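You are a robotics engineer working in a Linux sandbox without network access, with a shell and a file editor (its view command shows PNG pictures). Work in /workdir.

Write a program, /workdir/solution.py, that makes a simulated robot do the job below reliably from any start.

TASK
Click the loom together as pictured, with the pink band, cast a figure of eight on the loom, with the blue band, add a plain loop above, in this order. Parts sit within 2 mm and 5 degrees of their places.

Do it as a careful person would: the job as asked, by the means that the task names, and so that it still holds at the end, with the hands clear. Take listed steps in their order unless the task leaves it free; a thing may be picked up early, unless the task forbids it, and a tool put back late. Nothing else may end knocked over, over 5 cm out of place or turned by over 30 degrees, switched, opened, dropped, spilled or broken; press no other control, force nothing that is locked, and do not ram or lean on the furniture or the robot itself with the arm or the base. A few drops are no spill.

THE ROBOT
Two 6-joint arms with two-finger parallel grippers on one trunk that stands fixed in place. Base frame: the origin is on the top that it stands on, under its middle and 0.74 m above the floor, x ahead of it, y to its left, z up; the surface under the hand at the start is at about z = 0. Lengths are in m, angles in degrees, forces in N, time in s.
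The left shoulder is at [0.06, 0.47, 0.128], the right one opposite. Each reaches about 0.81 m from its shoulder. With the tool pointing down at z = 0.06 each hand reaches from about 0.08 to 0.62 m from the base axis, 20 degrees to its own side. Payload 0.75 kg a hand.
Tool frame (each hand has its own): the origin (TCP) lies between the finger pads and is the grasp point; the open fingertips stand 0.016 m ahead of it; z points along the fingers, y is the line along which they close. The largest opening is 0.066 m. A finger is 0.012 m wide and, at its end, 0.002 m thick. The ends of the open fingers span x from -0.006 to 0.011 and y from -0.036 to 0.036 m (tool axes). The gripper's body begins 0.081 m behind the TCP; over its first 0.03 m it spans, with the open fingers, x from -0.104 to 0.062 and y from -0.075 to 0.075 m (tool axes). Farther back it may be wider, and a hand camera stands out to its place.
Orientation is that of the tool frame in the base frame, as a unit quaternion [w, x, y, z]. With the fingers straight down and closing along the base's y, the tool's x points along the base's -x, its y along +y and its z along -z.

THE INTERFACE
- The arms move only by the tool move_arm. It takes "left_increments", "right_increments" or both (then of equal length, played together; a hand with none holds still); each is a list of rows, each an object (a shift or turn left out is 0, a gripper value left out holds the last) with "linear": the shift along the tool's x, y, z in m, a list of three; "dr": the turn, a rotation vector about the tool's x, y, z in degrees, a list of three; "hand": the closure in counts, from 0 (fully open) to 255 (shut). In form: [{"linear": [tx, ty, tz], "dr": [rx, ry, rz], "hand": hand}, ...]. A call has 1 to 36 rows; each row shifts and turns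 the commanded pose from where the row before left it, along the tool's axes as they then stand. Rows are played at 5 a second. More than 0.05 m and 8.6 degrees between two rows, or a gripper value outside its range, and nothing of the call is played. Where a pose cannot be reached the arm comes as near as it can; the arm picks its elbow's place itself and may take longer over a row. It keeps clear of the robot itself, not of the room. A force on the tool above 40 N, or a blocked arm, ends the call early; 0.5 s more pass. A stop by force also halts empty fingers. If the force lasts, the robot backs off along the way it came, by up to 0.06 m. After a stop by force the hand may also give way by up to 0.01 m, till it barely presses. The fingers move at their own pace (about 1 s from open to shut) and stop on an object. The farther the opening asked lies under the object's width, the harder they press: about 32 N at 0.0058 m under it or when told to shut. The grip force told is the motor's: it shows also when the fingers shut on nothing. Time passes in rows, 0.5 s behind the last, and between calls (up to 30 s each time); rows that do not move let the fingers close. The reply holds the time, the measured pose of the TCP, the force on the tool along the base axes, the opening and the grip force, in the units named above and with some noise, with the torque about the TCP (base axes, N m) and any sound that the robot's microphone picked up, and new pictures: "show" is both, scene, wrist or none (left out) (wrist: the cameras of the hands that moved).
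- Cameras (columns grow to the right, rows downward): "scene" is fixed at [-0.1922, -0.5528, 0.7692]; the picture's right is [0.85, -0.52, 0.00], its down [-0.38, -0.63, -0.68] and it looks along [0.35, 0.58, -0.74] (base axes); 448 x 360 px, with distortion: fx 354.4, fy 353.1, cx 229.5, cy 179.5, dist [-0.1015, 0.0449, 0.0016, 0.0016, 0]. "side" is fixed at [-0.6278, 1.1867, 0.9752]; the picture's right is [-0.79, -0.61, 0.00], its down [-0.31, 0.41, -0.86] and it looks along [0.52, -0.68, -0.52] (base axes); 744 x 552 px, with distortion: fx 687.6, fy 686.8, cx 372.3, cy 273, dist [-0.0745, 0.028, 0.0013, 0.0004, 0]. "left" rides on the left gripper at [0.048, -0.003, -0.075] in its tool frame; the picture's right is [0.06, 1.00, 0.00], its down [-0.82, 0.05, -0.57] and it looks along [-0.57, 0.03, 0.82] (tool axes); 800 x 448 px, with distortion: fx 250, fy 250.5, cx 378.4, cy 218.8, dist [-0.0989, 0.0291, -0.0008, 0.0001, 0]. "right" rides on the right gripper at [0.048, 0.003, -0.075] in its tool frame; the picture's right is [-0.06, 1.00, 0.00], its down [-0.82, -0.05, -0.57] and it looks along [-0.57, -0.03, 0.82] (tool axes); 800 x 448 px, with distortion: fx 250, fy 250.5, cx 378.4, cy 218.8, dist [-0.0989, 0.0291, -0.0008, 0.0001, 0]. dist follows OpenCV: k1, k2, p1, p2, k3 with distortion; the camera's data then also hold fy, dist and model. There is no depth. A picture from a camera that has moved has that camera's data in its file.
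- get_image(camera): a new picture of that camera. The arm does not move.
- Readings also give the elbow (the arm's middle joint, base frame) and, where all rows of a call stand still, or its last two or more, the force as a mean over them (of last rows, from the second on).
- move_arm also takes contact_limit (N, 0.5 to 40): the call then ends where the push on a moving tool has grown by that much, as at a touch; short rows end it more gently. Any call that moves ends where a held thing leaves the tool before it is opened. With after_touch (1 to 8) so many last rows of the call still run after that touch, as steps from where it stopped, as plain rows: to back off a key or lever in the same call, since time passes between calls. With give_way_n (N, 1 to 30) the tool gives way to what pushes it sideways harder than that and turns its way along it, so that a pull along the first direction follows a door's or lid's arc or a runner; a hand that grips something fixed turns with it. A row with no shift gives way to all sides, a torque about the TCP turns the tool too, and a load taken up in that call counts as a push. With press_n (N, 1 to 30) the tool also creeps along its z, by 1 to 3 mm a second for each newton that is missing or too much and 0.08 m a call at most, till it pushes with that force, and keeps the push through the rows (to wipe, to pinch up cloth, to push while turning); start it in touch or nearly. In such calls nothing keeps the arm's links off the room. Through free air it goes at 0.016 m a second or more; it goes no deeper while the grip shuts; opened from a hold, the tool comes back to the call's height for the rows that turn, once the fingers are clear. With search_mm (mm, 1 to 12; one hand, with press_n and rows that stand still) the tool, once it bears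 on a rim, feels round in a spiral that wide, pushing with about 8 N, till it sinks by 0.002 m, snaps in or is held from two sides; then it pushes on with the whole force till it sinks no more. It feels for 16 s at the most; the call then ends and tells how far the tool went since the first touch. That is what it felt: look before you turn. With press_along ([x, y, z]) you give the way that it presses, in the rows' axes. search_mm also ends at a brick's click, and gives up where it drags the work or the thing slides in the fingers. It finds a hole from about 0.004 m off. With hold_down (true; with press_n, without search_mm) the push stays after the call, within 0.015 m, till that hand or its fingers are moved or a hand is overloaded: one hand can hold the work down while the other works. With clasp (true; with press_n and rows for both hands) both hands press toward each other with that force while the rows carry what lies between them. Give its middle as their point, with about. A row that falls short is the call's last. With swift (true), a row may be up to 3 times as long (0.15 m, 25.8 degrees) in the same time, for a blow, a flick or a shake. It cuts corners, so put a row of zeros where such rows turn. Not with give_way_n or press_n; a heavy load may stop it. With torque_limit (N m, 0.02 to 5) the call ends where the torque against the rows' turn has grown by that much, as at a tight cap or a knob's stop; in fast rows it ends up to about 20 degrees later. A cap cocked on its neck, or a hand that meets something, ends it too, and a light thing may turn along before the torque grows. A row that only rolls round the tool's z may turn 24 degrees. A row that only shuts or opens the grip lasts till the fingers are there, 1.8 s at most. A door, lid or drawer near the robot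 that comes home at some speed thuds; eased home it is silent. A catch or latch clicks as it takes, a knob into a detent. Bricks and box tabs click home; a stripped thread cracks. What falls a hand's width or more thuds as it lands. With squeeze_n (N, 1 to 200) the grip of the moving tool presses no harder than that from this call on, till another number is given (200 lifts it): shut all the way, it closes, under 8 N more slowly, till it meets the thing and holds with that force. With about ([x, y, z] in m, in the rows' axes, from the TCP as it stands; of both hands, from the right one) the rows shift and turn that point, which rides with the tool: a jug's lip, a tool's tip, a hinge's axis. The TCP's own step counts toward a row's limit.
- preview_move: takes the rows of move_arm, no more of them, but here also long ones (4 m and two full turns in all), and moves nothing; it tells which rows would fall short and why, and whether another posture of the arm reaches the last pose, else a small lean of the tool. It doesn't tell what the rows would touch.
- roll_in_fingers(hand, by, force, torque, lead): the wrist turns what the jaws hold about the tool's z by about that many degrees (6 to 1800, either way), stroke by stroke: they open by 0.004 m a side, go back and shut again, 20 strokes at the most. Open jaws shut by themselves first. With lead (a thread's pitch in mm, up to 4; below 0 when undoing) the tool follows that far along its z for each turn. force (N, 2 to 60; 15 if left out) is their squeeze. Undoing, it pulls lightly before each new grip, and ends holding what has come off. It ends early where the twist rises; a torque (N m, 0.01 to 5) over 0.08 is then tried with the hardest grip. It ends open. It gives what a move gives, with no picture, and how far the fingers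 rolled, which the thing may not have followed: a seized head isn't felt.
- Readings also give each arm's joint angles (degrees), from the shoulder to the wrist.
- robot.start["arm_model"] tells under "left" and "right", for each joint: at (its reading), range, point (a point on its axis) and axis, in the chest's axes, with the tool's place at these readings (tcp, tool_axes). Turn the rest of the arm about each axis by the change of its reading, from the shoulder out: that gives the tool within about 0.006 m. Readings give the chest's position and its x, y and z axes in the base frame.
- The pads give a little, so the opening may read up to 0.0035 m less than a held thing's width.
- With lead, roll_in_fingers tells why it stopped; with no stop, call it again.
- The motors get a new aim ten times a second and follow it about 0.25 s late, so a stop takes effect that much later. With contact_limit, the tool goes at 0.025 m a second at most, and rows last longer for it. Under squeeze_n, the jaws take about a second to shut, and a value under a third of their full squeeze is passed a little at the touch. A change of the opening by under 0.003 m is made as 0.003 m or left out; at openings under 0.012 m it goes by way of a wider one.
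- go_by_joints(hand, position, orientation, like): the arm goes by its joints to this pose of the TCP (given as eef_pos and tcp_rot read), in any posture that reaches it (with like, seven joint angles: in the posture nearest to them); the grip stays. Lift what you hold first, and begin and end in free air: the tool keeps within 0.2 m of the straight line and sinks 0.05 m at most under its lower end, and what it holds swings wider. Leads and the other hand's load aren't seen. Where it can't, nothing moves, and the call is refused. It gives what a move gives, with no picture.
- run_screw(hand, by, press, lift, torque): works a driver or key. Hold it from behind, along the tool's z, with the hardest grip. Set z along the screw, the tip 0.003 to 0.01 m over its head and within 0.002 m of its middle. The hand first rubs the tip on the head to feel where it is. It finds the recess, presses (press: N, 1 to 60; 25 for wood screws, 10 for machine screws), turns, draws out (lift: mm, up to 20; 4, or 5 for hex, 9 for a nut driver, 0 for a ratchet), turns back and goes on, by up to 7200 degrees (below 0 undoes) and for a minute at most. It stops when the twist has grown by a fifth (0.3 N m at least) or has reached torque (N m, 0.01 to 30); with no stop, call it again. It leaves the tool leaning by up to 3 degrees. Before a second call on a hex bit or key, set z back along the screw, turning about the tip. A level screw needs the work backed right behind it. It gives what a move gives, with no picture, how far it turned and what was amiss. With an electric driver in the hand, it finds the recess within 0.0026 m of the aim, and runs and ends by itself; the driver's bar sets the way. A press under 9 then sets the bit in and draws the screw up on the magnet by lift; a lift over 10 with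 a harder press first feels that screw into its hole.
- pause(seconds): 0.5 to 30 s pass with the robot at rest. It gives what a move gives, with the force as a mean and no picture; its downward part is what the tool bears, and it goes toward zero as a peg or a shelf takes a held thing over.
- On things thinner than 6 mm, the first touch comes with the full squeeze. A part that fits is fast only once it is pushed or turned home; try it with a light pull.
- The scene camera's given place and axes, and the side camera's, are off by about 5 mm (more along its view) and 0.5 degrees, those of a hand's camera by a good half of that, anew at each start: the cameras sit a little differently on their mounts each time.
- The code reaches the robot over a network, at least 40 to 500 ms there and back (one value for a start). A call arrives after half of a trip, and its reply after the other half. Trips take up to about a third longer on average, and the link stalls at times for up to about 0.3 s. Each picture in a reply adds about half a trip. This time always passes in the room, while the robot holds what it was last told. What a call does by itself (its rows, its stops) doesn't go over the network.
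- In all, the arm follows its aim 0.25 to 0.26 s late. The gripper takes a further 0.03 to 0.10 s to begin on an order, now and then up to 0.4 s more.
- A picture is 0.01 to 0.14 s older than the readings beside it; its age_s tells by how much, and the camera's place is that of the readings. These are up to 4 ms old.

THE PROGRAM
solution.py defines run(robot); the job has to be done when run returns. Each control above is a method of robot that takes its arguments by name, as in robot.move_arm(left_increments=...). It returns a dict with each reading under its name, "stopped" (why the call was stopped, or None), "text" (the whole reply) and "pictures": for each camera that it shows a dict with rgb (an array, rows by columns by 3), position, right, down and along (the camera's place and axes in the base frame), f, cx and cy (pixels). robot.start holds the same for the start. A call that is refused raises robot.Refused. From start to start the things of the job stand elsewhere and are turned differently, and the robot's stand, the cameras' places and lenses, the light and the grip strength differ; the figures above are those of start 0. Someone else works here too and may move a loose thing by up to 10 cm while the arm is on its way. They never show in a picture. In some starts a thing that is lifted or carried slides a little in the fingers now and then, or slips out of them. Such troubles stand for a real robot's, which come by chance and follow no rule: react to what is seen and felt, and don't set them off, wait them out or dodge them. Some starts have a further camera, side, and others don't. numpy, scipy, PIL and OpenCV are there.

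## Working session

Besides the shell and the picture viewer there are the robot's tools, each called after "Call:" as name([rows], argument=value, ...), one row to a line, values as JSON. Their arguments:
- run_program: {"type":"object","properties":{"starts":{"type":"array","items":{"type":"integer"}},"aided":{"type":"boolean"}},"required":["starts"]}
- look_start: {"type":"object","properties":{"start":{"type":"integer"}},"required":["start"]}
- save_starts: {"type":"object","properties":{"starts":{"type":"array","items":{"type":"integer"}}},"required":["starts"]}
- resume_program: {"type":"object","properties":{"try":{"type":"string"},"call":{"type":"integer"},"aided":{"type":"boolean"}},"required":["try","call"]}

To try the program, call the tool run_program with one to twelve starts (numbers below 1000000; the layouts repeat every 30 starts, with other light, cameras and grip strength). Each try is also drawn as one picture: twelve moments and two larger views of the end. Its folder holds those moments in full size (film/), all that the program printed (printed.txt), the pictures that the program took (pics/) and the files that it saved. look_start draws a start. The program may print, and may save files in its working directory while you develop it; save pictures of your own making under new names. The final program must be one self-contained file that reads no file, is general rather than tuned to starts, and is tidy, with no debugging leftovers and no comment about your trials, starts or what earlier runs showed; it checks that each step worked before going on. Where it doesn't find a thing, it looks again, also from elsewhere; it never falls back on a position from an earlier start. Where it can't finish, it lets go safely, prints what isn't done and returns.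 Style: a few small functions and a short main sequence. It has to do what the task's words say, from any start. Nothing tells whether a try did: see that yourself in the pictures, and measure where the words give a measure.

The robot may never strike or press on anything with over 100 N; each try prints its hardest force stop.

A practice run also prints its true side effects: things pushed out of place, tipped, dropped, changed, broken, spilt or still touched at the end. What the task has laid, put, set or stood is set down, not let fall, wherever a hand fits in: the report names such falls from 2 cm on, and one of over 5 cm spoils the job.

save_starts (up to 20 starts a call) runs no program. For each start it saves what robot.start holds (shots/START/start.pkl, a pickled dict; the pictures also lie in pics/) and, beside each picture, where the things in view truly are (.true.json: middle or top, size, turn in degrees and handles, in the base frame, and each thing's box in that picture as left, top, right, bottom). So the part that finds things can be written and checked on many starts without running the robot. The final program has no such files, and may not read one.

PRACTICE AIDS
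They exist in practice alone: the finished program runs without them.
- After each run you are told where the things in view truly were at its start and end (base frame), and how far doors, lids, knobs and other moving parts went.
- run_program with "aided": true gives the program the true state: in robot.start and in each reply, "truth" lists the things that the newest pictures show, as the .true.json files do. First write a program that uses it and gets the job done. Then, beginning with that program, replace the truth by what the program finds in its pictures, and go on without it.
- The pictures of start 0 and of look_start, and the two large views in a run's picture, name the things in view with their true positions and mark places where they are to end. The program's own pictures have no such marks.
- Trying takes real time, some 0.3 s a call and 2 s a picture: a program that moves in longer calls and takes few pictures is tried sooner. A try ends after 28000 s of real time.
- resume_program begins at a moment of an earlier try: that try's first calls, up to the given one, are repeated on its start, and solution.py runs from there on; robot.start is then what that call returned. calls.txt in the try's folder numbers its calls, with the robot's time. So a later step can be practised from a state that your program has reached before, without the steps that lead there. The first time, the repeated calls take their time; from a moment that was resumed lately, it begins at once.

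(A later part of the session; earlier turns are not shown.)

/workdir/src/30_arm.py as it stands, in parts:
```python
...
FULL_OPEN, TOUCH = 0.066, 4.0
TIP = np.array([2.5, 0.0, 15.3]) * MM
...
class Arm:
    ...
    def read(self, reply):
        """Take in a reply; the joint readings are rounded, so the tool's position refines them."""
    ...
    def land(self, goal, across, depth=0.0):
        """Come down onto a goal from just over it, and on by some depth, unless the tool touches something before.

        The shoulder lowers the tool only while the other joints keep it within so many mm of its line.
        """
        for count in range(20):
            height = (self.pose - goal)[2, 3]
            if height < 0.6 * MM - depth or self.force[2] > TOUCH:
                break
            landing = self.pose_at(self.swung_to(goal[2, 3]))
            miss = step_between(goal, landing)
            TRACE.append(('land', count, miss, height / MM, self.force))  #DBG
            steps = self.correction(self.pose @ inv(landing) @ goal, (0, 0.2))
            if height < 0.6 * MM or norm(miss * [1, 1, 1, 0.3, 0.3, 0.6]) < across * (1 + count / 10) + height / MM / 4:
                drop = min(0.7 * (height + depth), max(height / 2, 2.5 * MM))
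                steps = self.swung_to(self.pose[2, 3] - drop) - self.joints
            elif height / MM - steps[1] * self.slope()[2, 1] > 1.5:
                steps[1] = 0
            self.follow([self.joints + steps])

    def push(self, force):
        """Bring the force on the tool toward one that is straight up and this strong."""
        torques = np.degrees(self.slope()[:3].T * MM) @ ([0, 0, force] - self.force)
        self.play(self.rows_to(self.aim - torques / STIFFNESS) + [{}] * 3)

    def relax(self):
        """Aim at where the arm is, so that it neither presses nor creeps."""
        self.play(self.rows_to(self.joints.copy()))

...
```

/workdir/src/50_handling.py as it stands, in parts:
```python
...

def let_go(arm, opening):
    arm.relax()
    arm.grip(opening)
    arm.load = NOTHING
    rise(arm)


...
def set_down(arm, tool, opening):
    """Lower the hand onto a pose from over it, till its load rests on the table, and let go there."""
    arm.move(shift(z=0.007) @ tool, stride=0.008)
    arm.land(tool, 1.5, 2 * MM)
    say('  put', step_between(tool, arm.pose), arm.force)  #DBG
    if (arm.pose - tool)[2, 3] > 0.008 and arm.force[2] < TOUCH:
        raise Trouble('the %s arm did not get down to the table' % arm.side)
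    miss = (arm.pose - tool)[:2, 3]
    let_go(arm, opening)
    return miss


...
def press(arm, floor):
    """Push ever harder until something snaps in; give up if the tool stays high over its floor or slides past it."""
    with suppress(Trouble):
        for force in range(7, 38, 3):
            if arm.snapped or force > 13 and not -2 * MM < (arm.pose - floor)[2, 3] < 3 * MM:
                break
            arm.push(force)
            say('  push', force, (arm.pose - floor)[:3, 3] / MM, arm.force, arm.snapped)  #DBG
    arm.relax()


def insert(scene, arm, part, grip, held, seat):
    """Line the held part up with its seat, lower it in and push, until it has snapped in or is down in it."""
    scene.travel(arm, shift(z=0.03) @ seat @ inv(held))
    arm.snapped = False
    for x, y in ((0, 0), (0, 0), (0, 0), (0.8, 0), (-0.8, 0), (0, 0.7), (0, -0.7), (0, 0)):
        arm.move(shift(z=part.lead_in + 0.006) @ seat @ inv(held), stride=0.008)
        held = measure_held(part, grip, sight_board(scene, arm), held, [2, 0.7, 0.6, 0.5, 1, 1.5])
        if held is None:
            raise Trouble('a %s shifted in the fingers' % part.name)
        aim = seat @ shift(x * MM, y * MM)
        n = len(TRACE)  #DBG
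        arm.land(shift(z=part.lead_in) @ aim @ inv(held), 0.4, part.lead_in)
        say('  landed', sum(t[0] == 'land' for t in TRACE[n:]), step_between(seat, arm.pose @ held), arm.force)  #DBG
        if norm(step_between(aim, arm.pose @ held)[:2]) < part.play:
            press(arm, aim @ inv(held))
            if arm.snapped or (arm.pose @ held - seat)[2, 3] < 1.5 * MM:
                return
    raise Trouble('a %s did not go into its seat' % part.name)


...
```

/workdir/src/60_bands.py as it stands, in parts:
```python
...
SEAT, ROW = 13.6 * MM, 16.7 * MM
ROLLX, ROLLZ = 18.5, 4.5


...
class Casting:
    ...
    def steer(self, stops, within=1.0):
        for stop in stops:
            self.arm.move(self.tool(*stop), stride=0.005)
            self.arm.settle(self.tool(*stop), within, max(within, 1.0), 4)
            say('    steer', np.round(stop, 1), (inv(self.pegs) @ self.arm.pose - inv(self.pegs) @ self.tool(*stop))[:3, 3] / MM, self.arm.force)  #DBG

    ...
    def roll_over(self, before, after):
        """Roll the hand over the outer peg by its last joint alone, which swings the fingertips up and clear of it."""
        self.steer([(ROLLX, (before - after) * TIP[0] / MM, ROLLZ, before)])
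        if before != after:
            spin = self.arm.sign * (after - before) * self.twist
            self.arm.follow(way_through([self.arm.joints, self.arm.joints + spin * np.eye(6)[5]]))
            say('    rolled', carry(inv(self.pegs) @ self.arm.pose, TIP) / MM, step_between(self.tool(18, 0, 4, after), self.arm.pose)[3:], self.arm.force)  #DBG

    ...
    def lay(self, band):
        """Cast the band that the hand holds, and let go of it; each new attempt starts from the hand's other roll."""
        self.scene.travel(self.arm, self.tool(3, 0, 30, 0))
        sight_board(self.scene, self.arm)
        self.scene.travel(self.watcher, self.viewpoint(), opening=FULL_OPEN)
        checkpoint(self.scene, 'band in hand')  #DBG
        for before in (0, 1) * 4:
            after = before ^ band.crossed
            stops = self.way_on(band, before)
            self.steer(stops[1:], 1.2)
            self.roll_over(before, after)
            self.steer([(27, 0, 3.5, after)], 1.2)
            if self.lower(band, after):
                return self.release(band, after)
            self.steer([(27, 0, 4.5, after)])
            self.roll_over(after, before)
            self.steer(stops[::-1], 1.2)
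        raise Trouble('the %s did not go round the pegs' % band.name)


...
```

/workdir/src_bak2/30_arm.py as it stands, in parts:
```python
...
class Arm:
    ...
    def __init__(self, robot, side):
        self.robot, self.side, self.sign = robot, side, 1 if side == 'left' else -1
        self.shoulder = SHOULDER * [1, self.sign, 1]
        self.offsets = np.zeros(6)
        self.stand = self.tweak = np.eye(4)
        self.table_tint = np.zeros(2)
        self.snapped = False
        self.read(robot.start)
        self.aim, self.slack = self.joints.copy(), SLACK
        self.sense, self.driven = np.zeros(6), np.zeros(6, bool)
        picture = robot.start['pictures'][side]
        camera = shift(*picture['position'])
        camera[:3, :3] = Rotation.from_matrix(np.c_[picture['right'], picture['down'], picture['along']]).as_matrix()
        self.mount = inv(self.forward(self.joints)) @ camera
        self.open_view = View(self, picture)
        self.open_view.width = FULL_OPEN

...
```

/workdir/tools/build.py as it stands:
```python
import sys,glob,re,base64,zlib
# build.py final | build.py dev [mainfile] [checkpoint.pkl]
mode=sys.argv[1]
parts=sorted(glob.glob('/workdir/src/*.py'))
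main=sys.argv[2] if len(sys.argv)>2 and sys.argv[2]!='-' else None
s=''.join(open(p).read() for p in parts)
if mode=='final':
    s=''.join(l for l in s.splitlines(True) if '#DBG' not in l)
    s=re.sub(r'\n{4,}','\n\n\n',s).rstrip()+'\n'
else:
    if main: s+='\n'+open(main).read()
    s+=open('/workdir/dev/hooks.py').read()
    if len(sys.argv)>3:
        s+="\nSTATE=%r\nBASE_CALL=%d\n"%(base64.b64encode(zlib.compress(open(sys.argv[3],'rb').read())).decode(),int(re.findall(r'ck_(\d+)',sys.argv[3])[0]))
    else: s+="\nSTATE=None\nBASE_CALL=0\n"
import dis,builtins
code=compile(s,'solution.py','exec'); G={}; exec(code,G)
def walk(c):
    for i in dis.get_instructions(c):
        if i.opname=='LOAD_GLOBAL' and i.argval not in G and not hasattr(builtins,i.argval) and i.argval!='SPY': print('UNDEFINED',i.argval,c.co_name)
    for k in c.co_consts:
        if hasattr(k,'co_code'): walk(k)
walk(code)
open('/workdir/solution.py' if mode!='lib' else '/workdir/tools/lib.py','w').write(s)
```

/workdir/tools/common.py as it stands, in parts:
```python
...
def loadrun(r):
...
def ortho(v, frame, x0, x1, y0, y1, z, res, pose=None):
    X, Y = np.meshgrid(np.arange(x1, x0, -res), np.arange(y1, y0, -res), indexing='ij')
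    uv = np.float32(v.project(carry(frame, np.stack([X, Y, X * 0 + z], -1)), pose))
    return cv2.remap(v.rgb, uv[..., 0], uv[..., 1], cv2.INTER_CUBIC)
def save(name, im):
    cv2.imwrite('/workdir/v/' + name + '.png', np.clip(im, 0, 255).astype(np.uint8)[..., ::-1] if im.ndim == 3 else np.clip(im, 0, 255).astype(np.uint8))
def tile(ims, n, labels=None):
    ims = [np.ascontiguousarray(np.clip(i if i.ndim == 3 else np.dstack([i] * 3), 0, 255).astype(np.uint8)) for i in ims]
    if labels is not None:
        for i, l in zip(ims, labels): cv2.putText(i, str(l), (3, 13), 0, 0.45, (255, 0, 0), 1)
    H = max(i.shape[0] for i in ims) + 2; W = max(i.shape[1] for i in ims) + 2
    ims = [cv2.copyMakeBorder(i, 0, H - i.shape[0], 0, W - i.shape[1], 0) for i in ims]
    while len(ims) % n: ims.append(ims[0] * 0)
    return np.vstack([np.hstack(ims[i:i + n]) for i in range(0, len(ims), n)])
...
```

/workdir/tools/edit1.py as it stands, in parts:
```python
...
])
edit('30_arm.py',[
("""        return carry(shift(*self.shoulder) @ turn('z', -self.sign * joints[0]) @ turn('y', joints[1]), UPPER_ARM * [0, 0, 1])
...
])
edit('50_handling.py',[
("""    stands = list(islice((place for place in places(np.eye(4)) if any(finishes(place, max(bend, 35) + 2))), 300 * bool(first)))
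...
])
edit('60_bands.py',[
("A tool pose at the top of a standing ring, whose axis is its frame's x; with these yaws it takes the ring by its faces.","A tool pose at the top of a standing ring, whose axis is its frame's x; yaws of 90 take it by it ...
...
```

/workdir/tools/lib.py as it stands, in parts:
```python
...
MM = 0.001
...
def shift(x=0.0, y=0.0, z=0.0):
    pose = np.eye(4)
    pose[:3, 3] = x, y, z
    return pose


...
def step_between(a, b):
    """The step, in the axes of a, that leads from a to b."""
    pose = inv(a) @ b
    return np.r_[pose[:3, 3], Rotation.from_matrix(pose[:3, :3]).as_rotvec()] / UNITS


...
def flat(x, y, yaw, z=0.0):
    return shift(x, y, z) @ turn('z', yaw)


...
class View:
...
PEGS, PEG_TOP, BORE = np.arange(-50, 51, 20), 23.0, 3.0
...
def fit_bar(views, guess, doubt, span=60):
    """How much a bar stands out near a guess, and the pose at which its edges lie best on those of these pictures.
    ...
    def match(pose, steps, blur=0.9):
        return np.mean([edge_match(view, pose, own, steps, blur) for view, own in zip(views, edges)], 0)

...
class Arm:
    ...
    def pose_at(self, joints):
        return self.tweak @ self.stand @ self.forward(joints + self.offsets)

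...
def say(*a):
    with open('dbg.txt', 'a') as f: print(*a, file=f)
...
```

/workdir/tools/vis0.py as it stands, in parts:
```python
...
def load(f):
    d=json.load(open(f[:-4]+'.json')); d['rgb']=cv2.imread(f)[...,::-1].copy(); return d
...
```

```bash
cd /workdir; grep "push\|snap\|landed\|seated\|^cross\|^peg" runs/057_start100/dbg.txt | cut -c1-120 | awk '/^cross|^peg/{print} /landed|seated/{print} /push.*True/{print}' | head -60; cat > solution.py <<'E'
def run(robot):
    print(robot.start['text'])
    o = robot.get_image(camera='scene')
    print([(t['centre'], t.get('foot_top_z'), t.get('tilt')) for t in o.get('truth', []) if 'cross' in t['name']])
E
```

```text
cross piece 2 right [ 300.18 -177.02] -> [208. 100.] 60.0 tilt 30.0 J3 118.0 208
cross piece 1 left [208.    97.63] -> [286.78 161.12] 0.0 tilt 0.0 J3 106.0 245
cross piece 1 left [193.26 149.54] -> [286.78 161.12] 0.0 tilt 0.0 J3 119.0 306
  landed 4 [-0.22  0.36  0.2   0.36  0.49  0.24] [-1.5  2.3  0.4]
  push 25 [ 0.09 -0.02 -1.29] [ 2.4  -3.41 23.04] True
  seated True l30 230 [-0.08  0.24 -0.01  0.31  0.26  0.29]
cross piece 2 right [ 211.9  -290.38] -> [208.  36.] 0.0 tilt 0.0 J3 142.0 372
cross piece 1 left [207.48  35.15] -> [287.18 101.12] 0.0 tilt 0.0 J3 90.0 409
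  landed 5 [-0.43 -0.2   1.17  0.79  1.76  0.25] [-1.5  3.7  4.2]
  push 22 [ 0.31 -0.62 -0.22] [ 1.08 -1.46 20.33] True
  seated True l33 220 [-0.9  -0.52  1.47  0.43  0.63  0.22]
cross piece 1 right [394.63 -84.92] -> [287.58  41.13] 0.0 tilt 0.0 J3 74.0 449
  landed 5 [-0.14  0.1   1.01 -1.02  1.31 -0.25] [-0.2  1.7  4.1]
  push 25 [ 0.51  0.59 -0.64] [ 1.16  2.42 23.67] True
  seated True r21 217 [-0.06  0.3   0.65 -0.39  0.99 -0.29]
cross piece 2 right [412.31 -18.33] -> [368. -28.] -60.0 tilt 0.0 J3 45.0 504
cross piece 1 right [368.08 -29.22] -> [287.98 -18.87] 0.0 tilt 0.0 J3 63.0 530
  landed 6 [-0.33 -0.28  0.47 -0.55  0.02 -0.09] [ 0.2 -0.8  3.9]
  push 19 [ 0.12  0.02 -0.95] [ 2.07  4.33 16.75] True
  seated True r26 205 [-0.2   0.44  0.51 -0.37  0.93 -0.26]
peg bar 2 left [174.7  226.18] -> [208. 180.] -90.0 tilt 47.0 J3 134.0 610
peg bar 1 left [207.05 181.33] -> [303.68 131.24] -90.0 tilt 0.0 J3 124.0 639
  landed 7 [-0.46 -0.61  1.17 -0.87  1.03 -0.04] [-0.1  1.7  6.2]
  push 13 [-0.22  0.03 -0.58] [ 1.11 -2.34 13.79] True
  seated True l38 0.205 [-0.79 -0.33 -1.36  0.02 -0.01  0.19]
peg bar 2 left [345.31 330.38] -> [224.  68.] -90.0 tilt 47.0 J3 161.0 709
peg bar 1 left [224.09  68.63] -> [304.48  11.24] -90.0 tilt 0.0 J3 97.0 741
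  landed 5 [-1.43 -0.43  0.3  -0.25  0.78  0.11] [-3.5  5.3  1.6]
  landed 8 [-0.78 -0.62 -0.15 -0.31  0.56 -0.11] [0.7 0.8 1.5]
  push 16 [-0.73  0.19 -2.06] [ 1.08 -2.41 13.85] True
  seated True l44 0.267 [-0.74 -0.19 -1.15 -0.19  0.15  0.05]
peg bar 2 left [234.78 336.62] -> [240. 244.] -120.0 tilt 42.0 J3 115.0 800
peg bar 2 left [252.99 328.22] -> [272. 260.] -150.0 tilt 47.0 J3 107.0 851
peg bar 1 left [271.33 260.6 ] -> [270.28 131.01] -90.0 tilt 0.0 J3 130.0 888
  landed 6 [-1.09 -0.73  1.57 -0.59  1.24  0.31] [-1.1  0.1  5.5]
  landed 6 [-0.86 -0.09  0.49 -0.3   0.68 -0.08] [-1.4  0.   2.5]
  push 10 [ 0.02  0.23 -0.88] [ 0.62 -0.62  9.07] True
  seated True l55 0.238 [-0.78 -0.29 -1.45 -0.1  -0.11  0.07]
peg bar 3 left [367.4   87.09] -> [219.5  36. ] -90.0 tilt 0.0 J3 84.0 941
peg bar 2 left [219.29  36.66] -> [224.  20.] -90.0 tilt 47.0 J3 100.0 982
peg bar 1 left [222.66  19.36] -> [271.08  11.02] -90.0 tilt 0.0 J3 84.0 1009
peg bar 3 left [210.37  18.1 ] -> [219.5  20. ] -90.0 tilt 0.0 J3 87.0 1074
peg bar 2 left [219.36  21.04] -> [224.  20.] -90.0 tilt 47.0 J3 96.0 1114
peg bar 1 left [222.45  21.21] -> [271.08  11.02] -90.0 tilt 0.0 J3 84.0 1137
  landed 4 [-0.45 -1.6   4.97 -0.28  0.34  0.25] [-0.7  4.2  7.9]
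  landed 4 [-1.    0.22  0.46 -0.6  -0.05  0.45] [0.5 0.3 2.2]
  push 7 [ 0.36  1.03 -1.15] [ 0.92 -1.56  7.21] True
  seated True l74 0.273 [-0.83  0.08 -1.86 -0.25 -0.11 -0.11]
```

Call:
resume_program(try="056_start100", call=502, aided=true)

```text
start 100: the program ran to its end; ended at 727 s after 1 calls; force stops 0; side effects: cross piece is still touched; picture: runs/061_start100/film.png
truly, at the start (base frame, m): cross piece middle [0.296, -0.178, 0.005], turned -109.0 degrees; cross piece middle [0.391, -0.088, 0.005], turned 1.0 degrees; cross piece middle [0.207, -0.291, 0.005], turned -25.0 degrees; cross piece middle [0.41, -0.022, 0.005], turned 135.0 degrees; peg bar middle [0.164, 0.223, 0.004], turned -75.0 degrees; peg bar middle [0.354, 0.087, 0.004], turned -101.0 degrees; peg bar middle [0.334, 0.334, 0.004], turned -118.0 degrees; peg bar middle [0.245, 0.333, 0.004], turned 69.0 degrees; loom board middle [0.285, 0.07, 0.009], turned -90.0 degrees; cast-on chart middle [0.549, -0.15, 0.089], turned -90.0 degrees; leaflet middle [0.547, 0.279, 0.133], turned -79.0 degrees
truly, at the end (base frame, m): cross piece middle [0.285, 0.16, 0.019], turned -90.0 degrees; cross piece middle [0.285, 0.04, 0.02], turned 90.0 degrees; cross piece middle [0.285, 0.1, 0.019], turned -90.0 degrees; cross piece middle [0.285, -0.02, 0.019], turned 90.0 degrees; peg bar middle [0.164, 0.223, 0.004], turned -75.0 degrees; peg bar middle [0.354, 0.087, 0.004], turned -101.0 degrees; peg bar middle [0.334, 0.334, 0.004], turned -118.0 degrees; peg bar middle [0.245, 0.333, 0.004], turned 69.0 degrees; loom board middle [0.285, 0.07, 0.009], turned -90.0 degrees; cast-on chart middle [0.549, -0.15, 0.089], turned -90.0 degrees; leaflet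 middle [0.547, 0.279, 0.133], turned -79.0 degrees
t: 726.5
left_eef_pos: [0.2667, 0.4702, 0.2411]
left_tcp_rot: [0.011, -0.015, 1.0, 0.003]
left_wrist_force: [0.0, 0.2, -0.3]
left_mean force: [-0.07, 0.12, 0.12]
left_wrist_torque: [0.05, 0.05, 0.0]
left_width: 0.0256
left_finger_force: 0.0
left_joint angles: [0.3, -29.7, 0.0, 115.4, -0.4, 93.1, 2.0]
left_elbow: [-0.037, 0.4699, 0.418]
right_eef_pos: [0.2911, -0.0249, 0.034]
right_tcp_rot: [0.02, -0.03, 0.999, -0.011]
right_wrist_force: [2.3, 4.2, 24.1]
right_mean force: [2.64, 4.46, 22.88]
right_wrist_torque: [-0.04, 0.08, -0.03]
right_width: 0.0128
right_finger_force: 33.1
right_joint angles: [63.6, 35.0, 0.0, 75.8, -2.7, 69.3, 61.1]
right_elbow: [0.1581, -0.2719, 0.34]
right joints allow a turn about the tool's z of: [110.0, -230.0]
chest position: [0.0001, -0.0, 0.1279]
chest axes: [[1.0, 0.0, 0.0002], [0.0, 1.0, 0.0], [-0.0002, 0.0, 1.0]]
heard: snap
[([0.285, 0.16, 0.019], [0.014, 0.023], 0), ([0.285, 0.04, 0.02], [0.015, 0.025], 0), ([0.285, 0.1, 0.019], [0.014, 0.023], 0), ([0.285, -0.02, 0.019], [0.014, 0.023], 0)]
```

```bash
cd /workdir; cat runs/061*/printed.txt
```

```text
t: 726.5
left_eef_pos: [0.2667, 0.4702, 0.2411]
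left_tcp_rot: [0.011, -0.015, 1.0, 0.003]
left_wrist_force: [0.0, 0.2, -0.3]
left_mean force: [-0.07, 0.12, 0.12]
left_wrist_torque: [0.05, 0.05, 0.0]
left_width: 0.0256
left_finger_force: 0.0
left_joint angles: [0.3, -29.7, 0.0, 115.4, -0.4, 93.1, 2.0]
left_elbow: [-0.037, 0.4699, 0.418]
right_eef_pos: [0.2911, -0.0249, 0.034]
right_tcp_rot: [0.02, -0.03, 0.999, -0.011]
right_wrist_force: [2.3, 4.2, 24.1]
right_mean force: [2.64, 4.46, 22.88]
right_wrist_torque: [-0.04, 0.08, -0.03]
right_width: 0.0128
right_finger_force: 33.1
right_joint angles: [63.6, 35.0, 0.0, 75.8, -2.7, 69.3, 61.1]
right_elbow: [0.1581, -0.2719, 0.34]
right joints allow a turn about the tool's z of: [110.0, -230.0]
chest position: [0.0001, -0.0, 0.1279]
chest axes: [[1.0, 0.0, 0.0002], [0.0, 1.0, 0.0], [-0.0002, 0.0, 1.0]]
heard: snap
[([0.285, 0.16, 0.019], [0.014, 0.023], 0), ([0.285, 0.04, 0.02], [0.015, 0.025], 0), ([0.285, 0.1, 0.019], [0.014, 0.023], 0), ([0.285, -0.02, 0.019], [0.014, 0.023], 0)]
```

```bash
cd /workdir; python - <<'E'
import pickle,glob,numpy as np
np.set_printoptions(precision=1,suppress=True,linewidth=200)
R=[]
for f in sorted(glob.glob('runs/0[45]*/log.pkl')):
    try: log=pickle.load(open(f,'rb'))
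    except Exception: continue
    C=log['calls']
    for i,(k,kw,o) in enumerate(C):
        if 'heard: snap' in o.get('text','') and i+4<len(C):
            s='left' if 'left_increments' in kw else 'right'
            try:
                F=[C[j][2][s+'_wrist_force'][2] for j in range(i-1,i+4)]
                Z=[(C[j][2][s+'_eef_pos'][2]-o[s+'_eef_pos'][2])*1e3 for j in range(i-1,i+4)]
                XY=[np.hypot(*(np.array(C[j][2][s+'_eef_pos'][:2])-o[s+'_eef_pos'][:2]))*1e3 for j in range(i+1,i+4)]
            except KeyError: continue
            R.append((f[5:-8],i,o[s+'_width']*1e3,F,Z,XY))
for nm,sel in (('cross',lambda w:w>11),('bar',lambda w:6<w<11)):
    r=[x for x in R if sel(x[2])]
    print(nm,len(r))
    for t,k in (('F',3),('Z',4),('XY',5)):
        print(t); print(np.percentile([x[k] for x in r],[0,5,50,95,100],axis=0))
    for x in sorted(r,key=lambda x:-x[4][3])[:5]: print(x[0],x[1],np.array(x[3]),np.array(x[4]))
E
```

```text
cross 155
F
[[ 5.2  2.4 -9.9 -9.6 -2.5]
 [10.7 12.5 -5.9 -6.3 -1.2]
 [18.  21.2  0.5 -1.   0. ]
 [24.7 27.3  6.7  4.   0.9]
 [29.1 29.9  8.   7.   1.3]]
Z
[[ 0.1  0.  -1.1 -1.2 -3.3]
 [ 0.7  0.  -0.2 -0.2 -0.7]
 [ 1.   0.   0.   0.   0. ]
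 [ 1.3  0.   0.3  0.3  0.5]
 [ 1.9  0.   0.4  0.4 28.3]]
XY
[[0.  0.  0. ]
 [0.  0.  0.1]
 [0.1 0.1 0.4]
 [0.4 0.4 1.3]
 [0.5 0.8 1.9]]
046_start9 486 [14.4 19.9 -8.1 -7.4 -1.3] [1.3 0.  0.4 0.4 2. ]
047_start18 212 [17.5 22.9 -0.6 -1.7  0. ] [0.8 0.  0.4 0.4 0.5]
047_start18 251 [21.8 26.8  0.5 -1.  -0.2] [1.2 0.  0.4 0.4 0.5]
041_start4 393 [22.4 24.2  2.1 -3.9 -0.1] [1.  0.  0.2 0.3 0.3]
046_start21 281 [17.6 21.6 -0.6 -6.5 -0.4] [1.1 0.  0.3 0.3 0.5]
bar 132
F
[[ 0.5  2.7 -8.4 -9.7 -2.3]
 [ 3.2  5.9 -6.1 -6.6 -1.1]
 [ 8.3 12.6 -0.4 -1.3  0. ]
 [13.7 17.9  4.9  3.3  0.9]
 [15.3 21.6  7.8  8.2  1.3]]
Z
[[ 0.1  0.  -0.6 -0.6 -0.6]
 [ 0.7  0.  -0.1 -0.1 -0.2]
 [ 1.   0.   0.   0.   0. ]
 [ 2.1  0.   0.2  0.2  0.6]
 [ 3.2  0.   0.4  0.4  1.2]]
XY
[[0.  0.  0. ]
 [0.  0.  0.1]
 [0.1 0.1 0.3]
 [0.2 0.2 0.9]
 [0.4 0.4 1.3]]
047_start16 530 [ 7.3  8.8 -4.1 -4.6 -1.2] [1.1 0.  0.4 0.4 0.6]
047_start16 1135 [ 7.7 12.   3.5  3.3 -0.4] [0.5 0.  0.2 0.2 0. ]
053_start19 1597 [10.7 14.7 -1.  -2.4  0.1] [0.6 0.  0.1 0.2 0.3]
046_start0 744 [11.7 12.9 -3.2 -2.9  0. ] [0.7 0.  0.2 0.2 0.6]
046_start21 599 [10.5 13.1 -2.6  0.8  0. ] [0.8 0.  0.2 0.2 0.2]
```

Call:
resume_program(try="056_start100", call=418, aided=true)

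```text
start 100: the program ran to its end; ended at 612 s after 1 calls; force stops 0; side effects: cross piece is still touched; picture: runs/062_start100/film.png
truly, at the start (base frame, m): cross piece middle [0.296, -0.178, 0.005], turned -109.0 degrees; cross piece middle [0.391, -0.088, 0.005], turned 1.0 degrees; cross piece middle [0.207, -0.291, 0.005], turned -25.0 degrees; cross piece middle [0.41, -0.022, 0.005], turned 135.0 degrees; peg bar middle [0.164, 0.223, 0.004], turned -75.0 degrees; peg bar middle [0.354, 0.087, 0.004], turned -101.0 degrees; peg bar middle [0.334, 0.334, 0.004], turned -118.0 degrees; peg bar middle [0.245, 0.333, 0.004], turned 69.0 degrees; loom board middle [0.285, 0.07, 0.009], turned -90.0 degrees; cast-on chart middle [0.549, -0.15, 0.089], turned -90.0 degrees; leaflet middle [0.547, 0.279, 0.133], turned -79.0 degrees
truly, at the end (base frame, m): cross piece middle [0.285, 0.16, 0.019], turned -90.0 degrees; cross piece middle [0.285, 0.04, 0.023], turned 90.0 degrees; cross piece middle [0.285, 0.1, 0.019], turned -90.0 degrees; cross piece middle [0.41, -0.022, 0.005], turned 135.0 degrees; peg bar middle [0.164, 0.223, 0.004], turned -75.0 degrees; peg bar middle [0.354, 0.087, 0.004], turned -101.0 degrees; peg bar middle [0.334, 0.334, 0.004], turned -118.0 degrees; peg bar middle [0.245, 0.333, 0.004], turned 69.0 degrees; loom board middle [0.285, 0.07, 0.009], turned -90.0 degrees; blue band middle [0.395, 0.044, 0.015]; cast-on chart middle [0.549, -0.15, 0.089], turned -90.0 degrees; leaflet middle [0.547, 0.279, 0.133], turned -79.0 degrees
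t: 611.7
left_eef_pos: [0.2673, 0.4702, 0.2402]
left_tcp_rot: [0.009, -0.016, 1.0, 0.003]
left_wrist_force: [0.6, 0.2, -0.3]
left_wrist_torque: [-0.01, 0.02, 0.02]
left_width: 0.0256
left_finger_force: 0.2
left_joint angles: [0.3, -29.4, 0.0, 115.4, -0.4, 93.1, 2.0]
left_elbow: [-0.0358, 0.47, 0.419]
right_eef_pos: [0.2927, 0.0357, 0.036]
right_tcp_rot: [-0.004, -0.029, 0.999, -0.02]
right_wrist_force: [-0.6, -2.8, -0.7]
right_wrist_torque: [0.08, -0.04, -0.02]
right_width: 0.0128
right_finger_force: 32.8
right_joint angles: [65.5, 49.8, 0.0, 48.0, -0.6, 84.5, 62.2]
right_elbow: [0.171, -0.227, 0.2761]
right joints allow a turn about the tool's z of: [110.0, -230.0]
chest position: [0.0001, -0.0, 0.1279]
chest axes: [[1.0, 0.0, 0.0], [0.0, 1.0, 0.0], [0.0, 0.0, 1.0]]
[([0.285, 0.16, 0.019], [0.014, 0.023], 0), ([0.285, 0.04, 0.023], [0.018, 0.028], 1), ([0.285, 0.1, 0.019], [0.014, 0.023], 0), ([0.41, -0.022, 0.005], [0.0, 0.009], 0)]
```

```bash
cd /workdir; cat > tools/ed.py <<'E'
def edit(name, pairs):
    p='/workdir/src/'+name; s=open(p).read()
    for a,b in pairs:
        assert s.count(a)==1,(name,s.count(a),a)
        s=s.replace(a,b)
    open(p,'w').write(s)
E
cat > /tmp/e.py <<'E'
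import sys; sys.path.insert(0,'/workdir/tools')
from ed import edit
edit('50_handling.py',[
("""def let_go(arm, opening):
    arm.relax()
""","""def let_go(arm, opening):
"""),
("""    miss = (arm.pose - tool)[:2, 3]
    let_go""","""    miss = (arm.pose - tool)[:2, 3]
    arm.relax()
    let_go"""),
('''    """Push ever harder until something snaps in; give up if the tool stays high over its floor or slides past it."""
''','''    """Push ever harder until something snaps in; give up if the tool stays high over its floor or slides past it.

    A light push is kept at the end, so that the hand cannot pull the part out again.
    """
'''),
("""arm.force, arm.snapped)  #DBG
    arm.relax()
""","""arm.force, arm.snapped)  #DBG
        for _ in range(2):
            arm.push(arm.force[2] / 2 + 1.5)
        say('  eased', (arm.pose - floor)[:3, 3] / MM, arm.force)  #DBG
"""),
("""    arm.snapped = False
""",""),
("""        if norm(step_between(aim, arm.pose @ held)[:2]) < part.play:
""","""        if arm.snapped or norm(step_between(aim, arm.pose @ held)[:2]) < part.play:
"""),
])
edit('30_arm.py',[
("""        for count in range(20):
            height = (self.pose - goal)[2, 3]
            if height < 0.6 * MM - depth or self.force[2] > TOUCH:
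""","""        self.snapped = False
        for count in range(20):
            height = (self.pose - goal)[2, 3]
            if height < 0.6 * MM - depth or self.force[2] > TOUCH or self.snapped:
"""),
])
edit('60_bands.py',[("ROLLX, ROLLZ = 18.5, 4.5\n",""),("(ROLLX, (before - after) * TIP[0] / MM, ROLLZ, before)","(18, (before - after) * TIP[0] / MM, 4.2, before)"),("self.steer([(27, 0, 4.5, after)])","self.steer([(27, 0, 4, after)])")])
E
python /tmp/e.py; python tools/build.py lib; python - <<'E'
import sys; sys.path.insert(0,'/workdir/tools')
from common import *
log,V=loadrun('057_start101')
for i in range(772,790):
    k,kw,o=log['calls'][i]
    if k=='move_arm':
        s='left' if 'left_increments' in kw else 'right'
        print(i+1,s,len(kw[s+'_increments']),o[s+'_eef_pos'],o[s+'_width'],o[s+'_wrist_force'],[l for l in o['text'].split('\n') if 'heard' in l])
for n,t in log['truth']:
    if 740<n<860: print(n,[(x['centre'],x['yaw'],x['tilt']) for x in t if 'bar' in x['name'] and x['centre'][2]!=0.026])
ims=[V[n].picture[:330,150:620]*1.3 for n in ('l44','l45','l55','l56','r39','r44')]
save('a',tile(ims,3,['l44','l45','l55','l56','r39','r44']))
E
```

```text
773 left 7 [0.1184, -0.0644, 0.0427] 0.0237 [0.0, 0.0, 1.1] []
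774 left 1 [0.1183, -0.0642, 0.0424] 0.0237 [-0.7, -0.5, 1.1] []
775 left 6 [0.1178, -0.066, 0.0266] 0.0237 [-0.5, -1.7, 2.1] []
776 left 2 [0.1177, -0.0652, 0.0226] 0.0237 [-0.5, 3.6, 0.0] []
777 left 2 [0.1176, -0.0647, 0.0205] 0.0237 [0.9, 1.4, 1.1] []
778 left 2 [0.1176, -0.0648, 0.0183] 0.0237 [0.0, 3.2, 2.6] []
779 left 2 [0.1176, -0.0648, 0.0182] 0.0237 [0.1, 2.5, 3.7] []
780 left 2 [0.1177, -0.0657, 0.0177] 0.0237 [0.5, -0.1, 5.8] []
781 left 1 [0.118, -0.0661, 0.0179] 0.0237 [-0.2, -0.7, 0.1] []
782 left 3 [0.1181, -0.0664, 0.0178] 0.0338 [0.3, -1.6, 1.6] []
783 left 6 [0.1183, -0.0663, 0.0432] 0.0338 [-0.2, 0.3, -2.9] []
786 left 21 [0.3235, 0.4078, 0.2391] 0.0338 [4.2, -0.4, 1.6] ['heard: thud']
787 left 7 [0.2731, 0.4694, 0.241] 0.0338 [3.2, 0.4, 2.3] []
741 [([0.04, 0.122, 0.004], 10.0, 92)]
742 [([0.04, 0.122, 0.004], 10.0, 92)]
743 [([0.04, 0.122, 0.004], 10.0, 92)]
744 [([0.04, 0.122, 0.004], 10.0, 92)]
745 [([0.04, 0.122, 0.004], 10.0, 92)]
746 [([0.04, 0.122, 0.004], 10.0, 92)]
747 [([0.04, 0.122, 0.004], 10.0, 92)]
748 [([0.04, 0.122, 0.004], 10.0, 92)]
749 [([0.04, 0.122, 0.004], 10.0, 92)]
750 [([0.04, 0.122, 0.004], 10.0, 92)]
751 [([0.04, 0.122, 0.004], 10.0, 92)]
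752 [([0.04, 0.122, 0.004], 10.0, 92)]
753 [([0.04, 0.122, 0.004], 10.0, 92)]
754 [([0.04, 0.122, 0.004], 10.0, 92)]
755 [([0.04, 0.122, 0.004], 10.0, 92)]
756 [([0.04, 0.122, 0.004], 10.0, 92)]
757 [([0.04, 0.122, 0.004], 10.0, 92)]
758 [([0.04, 0.122, 0.004], 10.0, 92)]
759 [([0.04, 0.122, 0.004], 10.0, 92)]
760 [([0.04, 0.122, 0.004], 10.0, 92)]
761 [([0.04, 0.122, 0.004], 10.0, 92)]
762 [([0.04, 0.121, 0.004], 10.0, 92)]
763 [([0.04, 0.121, 0.005], 10.0, 90)]
764 [([0.04, 0.122, 0.005], 10.0, 90)]
765 [([0.039, 0.123, 0.005], 10.0, 90)]
766 [([0.039, 0.123, 0.005], 10.0, 90)]
767 [([0.039, 0.123, 0.005], 10.0, 90)]
768 [([0.039, 0.124, 0.005], 10.0, 90)]
769 [([0.04, 0.124, 0.005], 10.0, 90)]
770 [([0.04, 0.124, 0.029], 10.0, 90)]
771 [([0.04, 0.124, 0.029], 10.0, 90)]
772 [([0.169, -0.003, 0.09], 90.0, 90)]
773 [([0.115, -0.058, 0.029], 91.0, 89)]
774 [([0.115, -0.058, 0.029], 91.0, 89)]
775 [([0.114, -0.06, 0.014], 90.0, 91)]
776 [([0.114, -0.059, 0.009], 90.0, 91)]
777 [([0.114, -0.059, 0.007], 90.0, 91)]
778 [([0.114, -0.059, 0.005], 90.0, 91)]
779 [([0.114, -0.059, 0.005], 90.0, 91)]
780 [([0.114, -0.059, 0.005], 90.0, 91)]
781 [([0.114, -0.06, 0.005], 90.0, 91)]
782 [([0.114, -0.065, 0.005], 90.0, 91)]
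783 [([0.114, -0.065, 0.03], 90.0, 91)]
784 [([0.114, -0.065, 0.03], 90.0, 91)]
785 [([0.114, -0.065, 0.031], 90.0, 91)]
786 [([0.263, 0.051, 0.01], 56.0, 57)]
787 [([0.263, 0.051, 0.01], 56.0, 57)]
788 [([0.263, 0.051, 0.01], 56.0, 57)]
789 [([0.263, 0.051, 0.01], 56.0, 57)]
790 [([0.263, 0.051, 0.01], 56.0, 57)]
791 [([0.263, 0.051, 0.01], 56.0, 57)]
792 [([0.263, 0.051, 0.01], 56.0, 57)]
793 [([0.263, 0.051, 0.01], 56.0, 57)]
794 [([0.263, 0.051, 0.01], 56.0, 57)]
795 [([0.263, 0.051, 0.01], 56.0, 57)]
796 [([0.263, 0.051, 0.01], 56.0, 57)]
797 [([0.263, 0.051, 0.01], 56.0, 57)]
798 [([0.263, 0.051, 0.01], 56.0, 57)]
799 [([0.263, 0.051, 0.01], 56.0, 57)]
800 [([0.263, 0.051, 0.01], 56.0, 57)]
801 [([0.263, 0.051, 0.01], 56.0, 57)]
802 [([0.263, 0.051, 0.01], 56.0, 57)]
803 [([0.263, 0.051, 0.01], 56.0, 57)]
804 [([0.263, 0.051, 0.01], 56.0, 57)]
805 [([0.263, 0.051, 0.01], 56.0, 57)]
806 [([0.263, 0.051, 0.01], 56.0, 57)]
807 [([0.263, 0.051, 0.01], 56.0, 57)]
808 [([0.263, 0.051, 0.01], 56.0, 57)]
809 [([0.263, 0.051, 0.01], 56.0, 57)]
810 [([0.263, 0.051, 0.01], 56.0, 57)]
811 [([0.263, 0.051, 0.01], 56.0, 57)]
812 [([0.263, 0.051, 0.01], 56.0, 57)]
813 [([0.263, 0.051, 0.01], 56.0, 57)]
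814 [([0.263, 0.051, 0.01], 56.0, 57)]
815 [([0.263, 0.051, 0.01], 56.0, 57)]
816 [([0.263, 0.051, 0.01], 56.0, 57)]
817 [([0.263, 0.051, 0.01], 56.0, 57)]
818 [([0.263, 0.051, 0.01], 56.0, 57)]
819 [([0.263, 0.051, 0.01], 56.0, 57)]
820 [([0.263, 0.051, 0.01], 56.0, 57)]
821 [([0.263, 0.051, 0.01], 56.0, 57)]
822 [([0.263, 0.051, 0.01], 56.0, 57)]
823 [([0.263, 0.051, 0.01], 56.0, 57)]
824 [([0.263, 0.051, 0.01], 56.0, 57)]
825 [([0.263, 0.051, 0.01], 56.0, 57)]
826 [([0.263, 0.051, 0.01], 56.0, 57)]
827 [([0.263, 0.051, 0.01], 56.0, 57)]
828 [([0.263, 0.051, 0.01], 56.0, 57)]
829 [([0.263, 0.051, 0.01], 56.0, 57)]
830 [([0.263, 0.051, 0.01], 56.0, 57)]
831 [([0.263, 0.051, 0.01], 56.0, 57)]
832 [([0.263, 0.051, 0.01], 56.0, 57)]
833 [([0.263, 0.051, 0.01], 56.0, 57)]
834 [([0.263, 0.051, 0.01], 56.0, 57)]
835 [([0.263, 0.051, 0.01], 56.0, 57)]
836 [([0.263, 0.051, 0.01], 56.0, 57)]
837 [([0.263, 0.051, 0.01], 56.0, 57)]
838 [([0.263, 0.051, 0.01], 56.0, 57)]
839 [([0.263, 0.051, 0.01], 56.0, 57)]
840 [([0.263, 0.051, 0.01], 56.0, 57)]
841 [([0.263, 0.051, 0.01], 56.0, 57)]
842 [([0.263, 0.051, 0.01], 56.0, 57)]
843 [([0.263, 0.051, 0.01], 56.0, 57)]
844 [([0.263, 0.051, 0.01], 56.0, 57)]
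845 [([0.263, 0.051, 0.01], 56.0, 57)]
846 [([0.263, 0.051, 0.01], 56.0, 57)]
847 [([0.263, 0.051, 0.01], 56.0, 57)]
848 [([0.263, 0.051, 0.01], 56.0, 57)]
849 [([0.263, 0.051, 0.01], 56.0, 57)]
850 [([0.263, 0.051, 0.01], 56.0, 57)]
851 [([0.263, 0.051, 0.01], 56.0, 57)]
852 [([0.263, 0.051, 0.01], 56.0, 57)]
853 [([0.263, 0.051, 0.01], 56.0, 57)]
854 [([0.263, 0.051, 0.01], 56.0, 57)]
855 [([0.263, 0.051, 0.01], 56.0, 57)]
856 [([0.263, 0.051, 0.01], 56.0, 57)]
857 [([0.263, 0.051, 0.01], 56.0, 57)]
858 [([0.263, 0.051, 0.01], 56.0, 57)]
859 [([0.263, 0.051, 0.01], 56.0, 57)]
```

View /workdir/v/a.png

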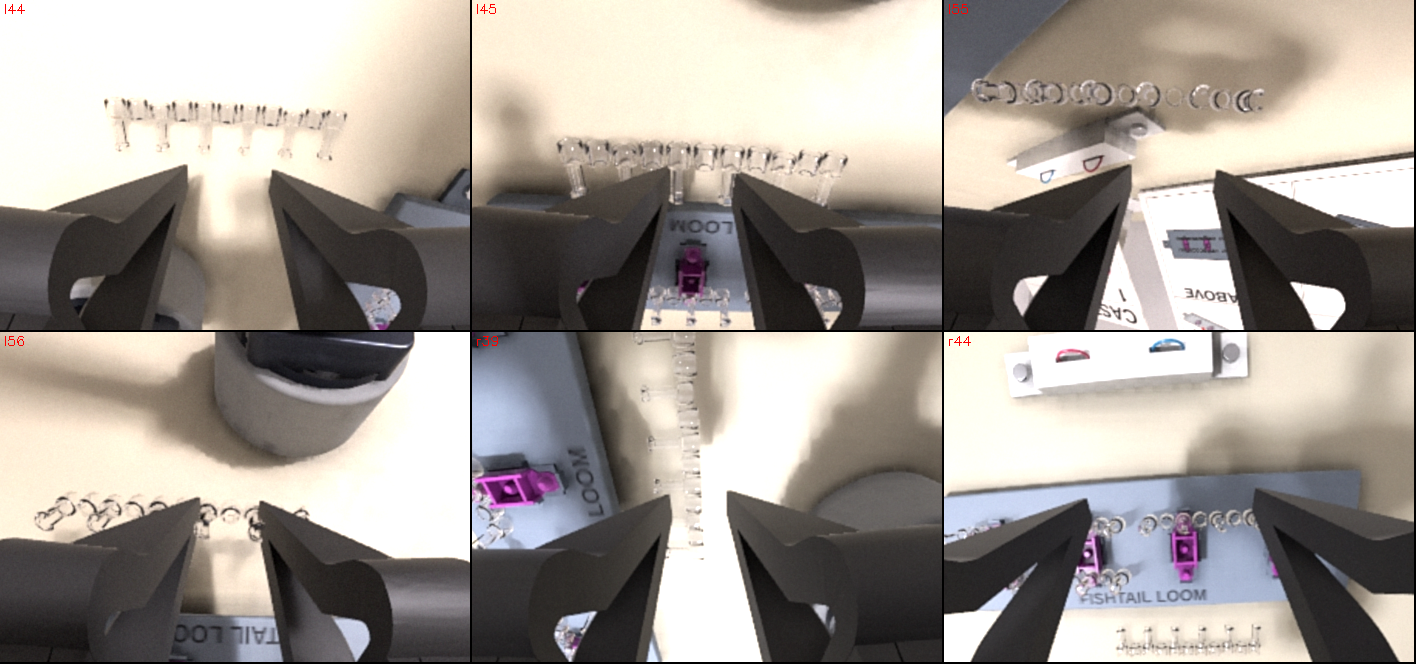

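```bash
cd /workdir; cat > tools/dirdata.py <<'E'
from common import *
import re
out=[]
for d in sorted(glob.glob('runs/04[679]_*')+glob.glob('runs/05[13457]_*')):
    r=d[5:]
    try: log,V=loadrun(r)
    except Exception as e: print(r,'skip'); continue
    if not log['truth']: continue
    T=dict(log['truth']); kind=None
    for l in open(d+'/dbg.txt'):
        m=re.match(r'(peg bar|cross piece) (\d)',l)
        if m: kind=m.groups()
        m=re.match(r'  (located|in hand|seated \w+) ([lr]\d+) ',l)
        if m and kind and kind[0]=='peg bar' and 'None' not in l:
            v=V[m.group(2)]; tcp=v.arm.pose_at(v.joints)[:3,3]
            bars=[t for t in T.get(v.call,[]) if 'bar' in t['name']]
            if not bars: continue
            t=min(bars,key=lambda t:norm(np.array(t['centre'][:2])-tcp[:2]))
            if t['tilt']>10 or norm(np.array(t['centre'][:2])-tcp[:2])>0.03 or kind[1]!='1': continue
            guess=flat(*t['centre'][:2],t['yaw'],t['centre'][2]-0.0115)
            c,pose=fit_bar([v],guess,[2,2,1.5,1,1,1.5],0)
            for k in ('grain','free','sparkle'): v.__dict__.pop(k,0)
            if c>0.14: out.append((r,m.group(1)[:6],v,pose))
    print(r,len(out),end='; ',flush=True)
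for r,k,v,p in out: v.picture=v.picture.copy()
pickle.dump(out,open('v/dir.pkl','wb'))
E
timeout 570 python tools/dirdata.py; ls -la v/dir.pkl
```

```text
046_start0 13; 046_start11 26; 046_start13 29; 046_start17 42; 046_start21 54; 046_start3 67; 046_start5 79; 046_start6 88; 046_start8 103; 046_start9 116; 047_start1 116; 047_start10 130; 047_start12 144; 047_start14 156; 047_start15 170; 047_start16 174; 047_start18 186; 047_start2 208; 047_start4 220; 047_start7 232; 049_start19 232; 049_start20 232; 049_start22 232; 049_start23 232; 049_start24 232; 049_start26 232; 049_start27 232; 049_start28 232; 051_start20 232; 051_start22 232; 051_start23 235; 051_start24 235; 051_start26 235; 051_start27 238; 051_start28 238; 053_start19 285; 054_start20 300; 055_start1 312; 055_start15 324; 055_start22 337; 055_start23 349; 055_start24 363; 055_start25 375; 055_start26 389; 055_start27 402; 055_start28 417; 055_start29 430; 057_start100 445; 057_start101 459; -rw-r--r-- 1 agent agent 493987766 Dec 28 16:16 v/dir.pkl
```

```bash
cd /workdir; cat > tools/dirshow.py <<'E'
from common import *
D=pickle.load(open('v/dir.pkl','rb'))
# mean rectified picture of the peg top nearest the camera's nadir, split by which end the camera is at
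groups={}
ex={}
for r,k,v,p in D:
    eye=inv(p)[:3]@v.pose[:,3]/MM
    side=int(np.sign(eye[0]))
    for x in (50*side,30*side):
        im=ortho(v,p@shift(x*MM),-0.006,0.006,-0.006,0.006,PEG_TOP*MM,0.0001)
        g=np.log(im.mean(-1)+8); g-=cv2.GaussianBlur(g,(0,0),15)
        groups.setdefault((k,x),[]).append(g); ex.setdefault((k,x),[]).append(im)
ims=[];lab=[]
for key in sorted(groups):
    ims.append(128+500*np.mean(groups[key],0)); lab.append('%s %d n%d'%(key[0][:3],key[1],len(groups[key])))
    n=len(ex[key])
    for i in np.linspace(0,n-1,11).astype(int): ims.append(ex[key][i]*200/np.percentile(ex[key][i],97)); lab.append('')
save('a',tile(ims,12,lab))
E
python tools/dirshow.py
```

```text
/workdir/tools/dirshow.py:11: RuntimeWarning: invalid value encountered in log
  g=np.log(im.mean(-1)+8); g-=cv2.GaussianBlur(g,(0,0),15)
/workdir/tools/dirshow.py:17: RuntimeWarning: divide by zero encountered in divide
  for i in np.linspace(0,n-1,11).astype(int): ims.append(ex[key][i]*200/np.percentile(ex[key][i],97)); lab.append('')
/workdir/tools/dirshow.py:17: RuntimeWarning: invalid value encountered in divide
  for i in np.linspace(0,n-1,11).astype(int): ims.append(ex[key][i]*200/np.percentile(ex[key][i],97)); lab.append('')
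/workdir/tools/common.py:40: RuntimeWarning: invalid value encountered in cast
  ims = [np.ascontiguousarray(np.clip(i if i.ndim == 3 else np.dstack([i] * 3), 0, 255).astype(np.uint8)) for i in ims]
```

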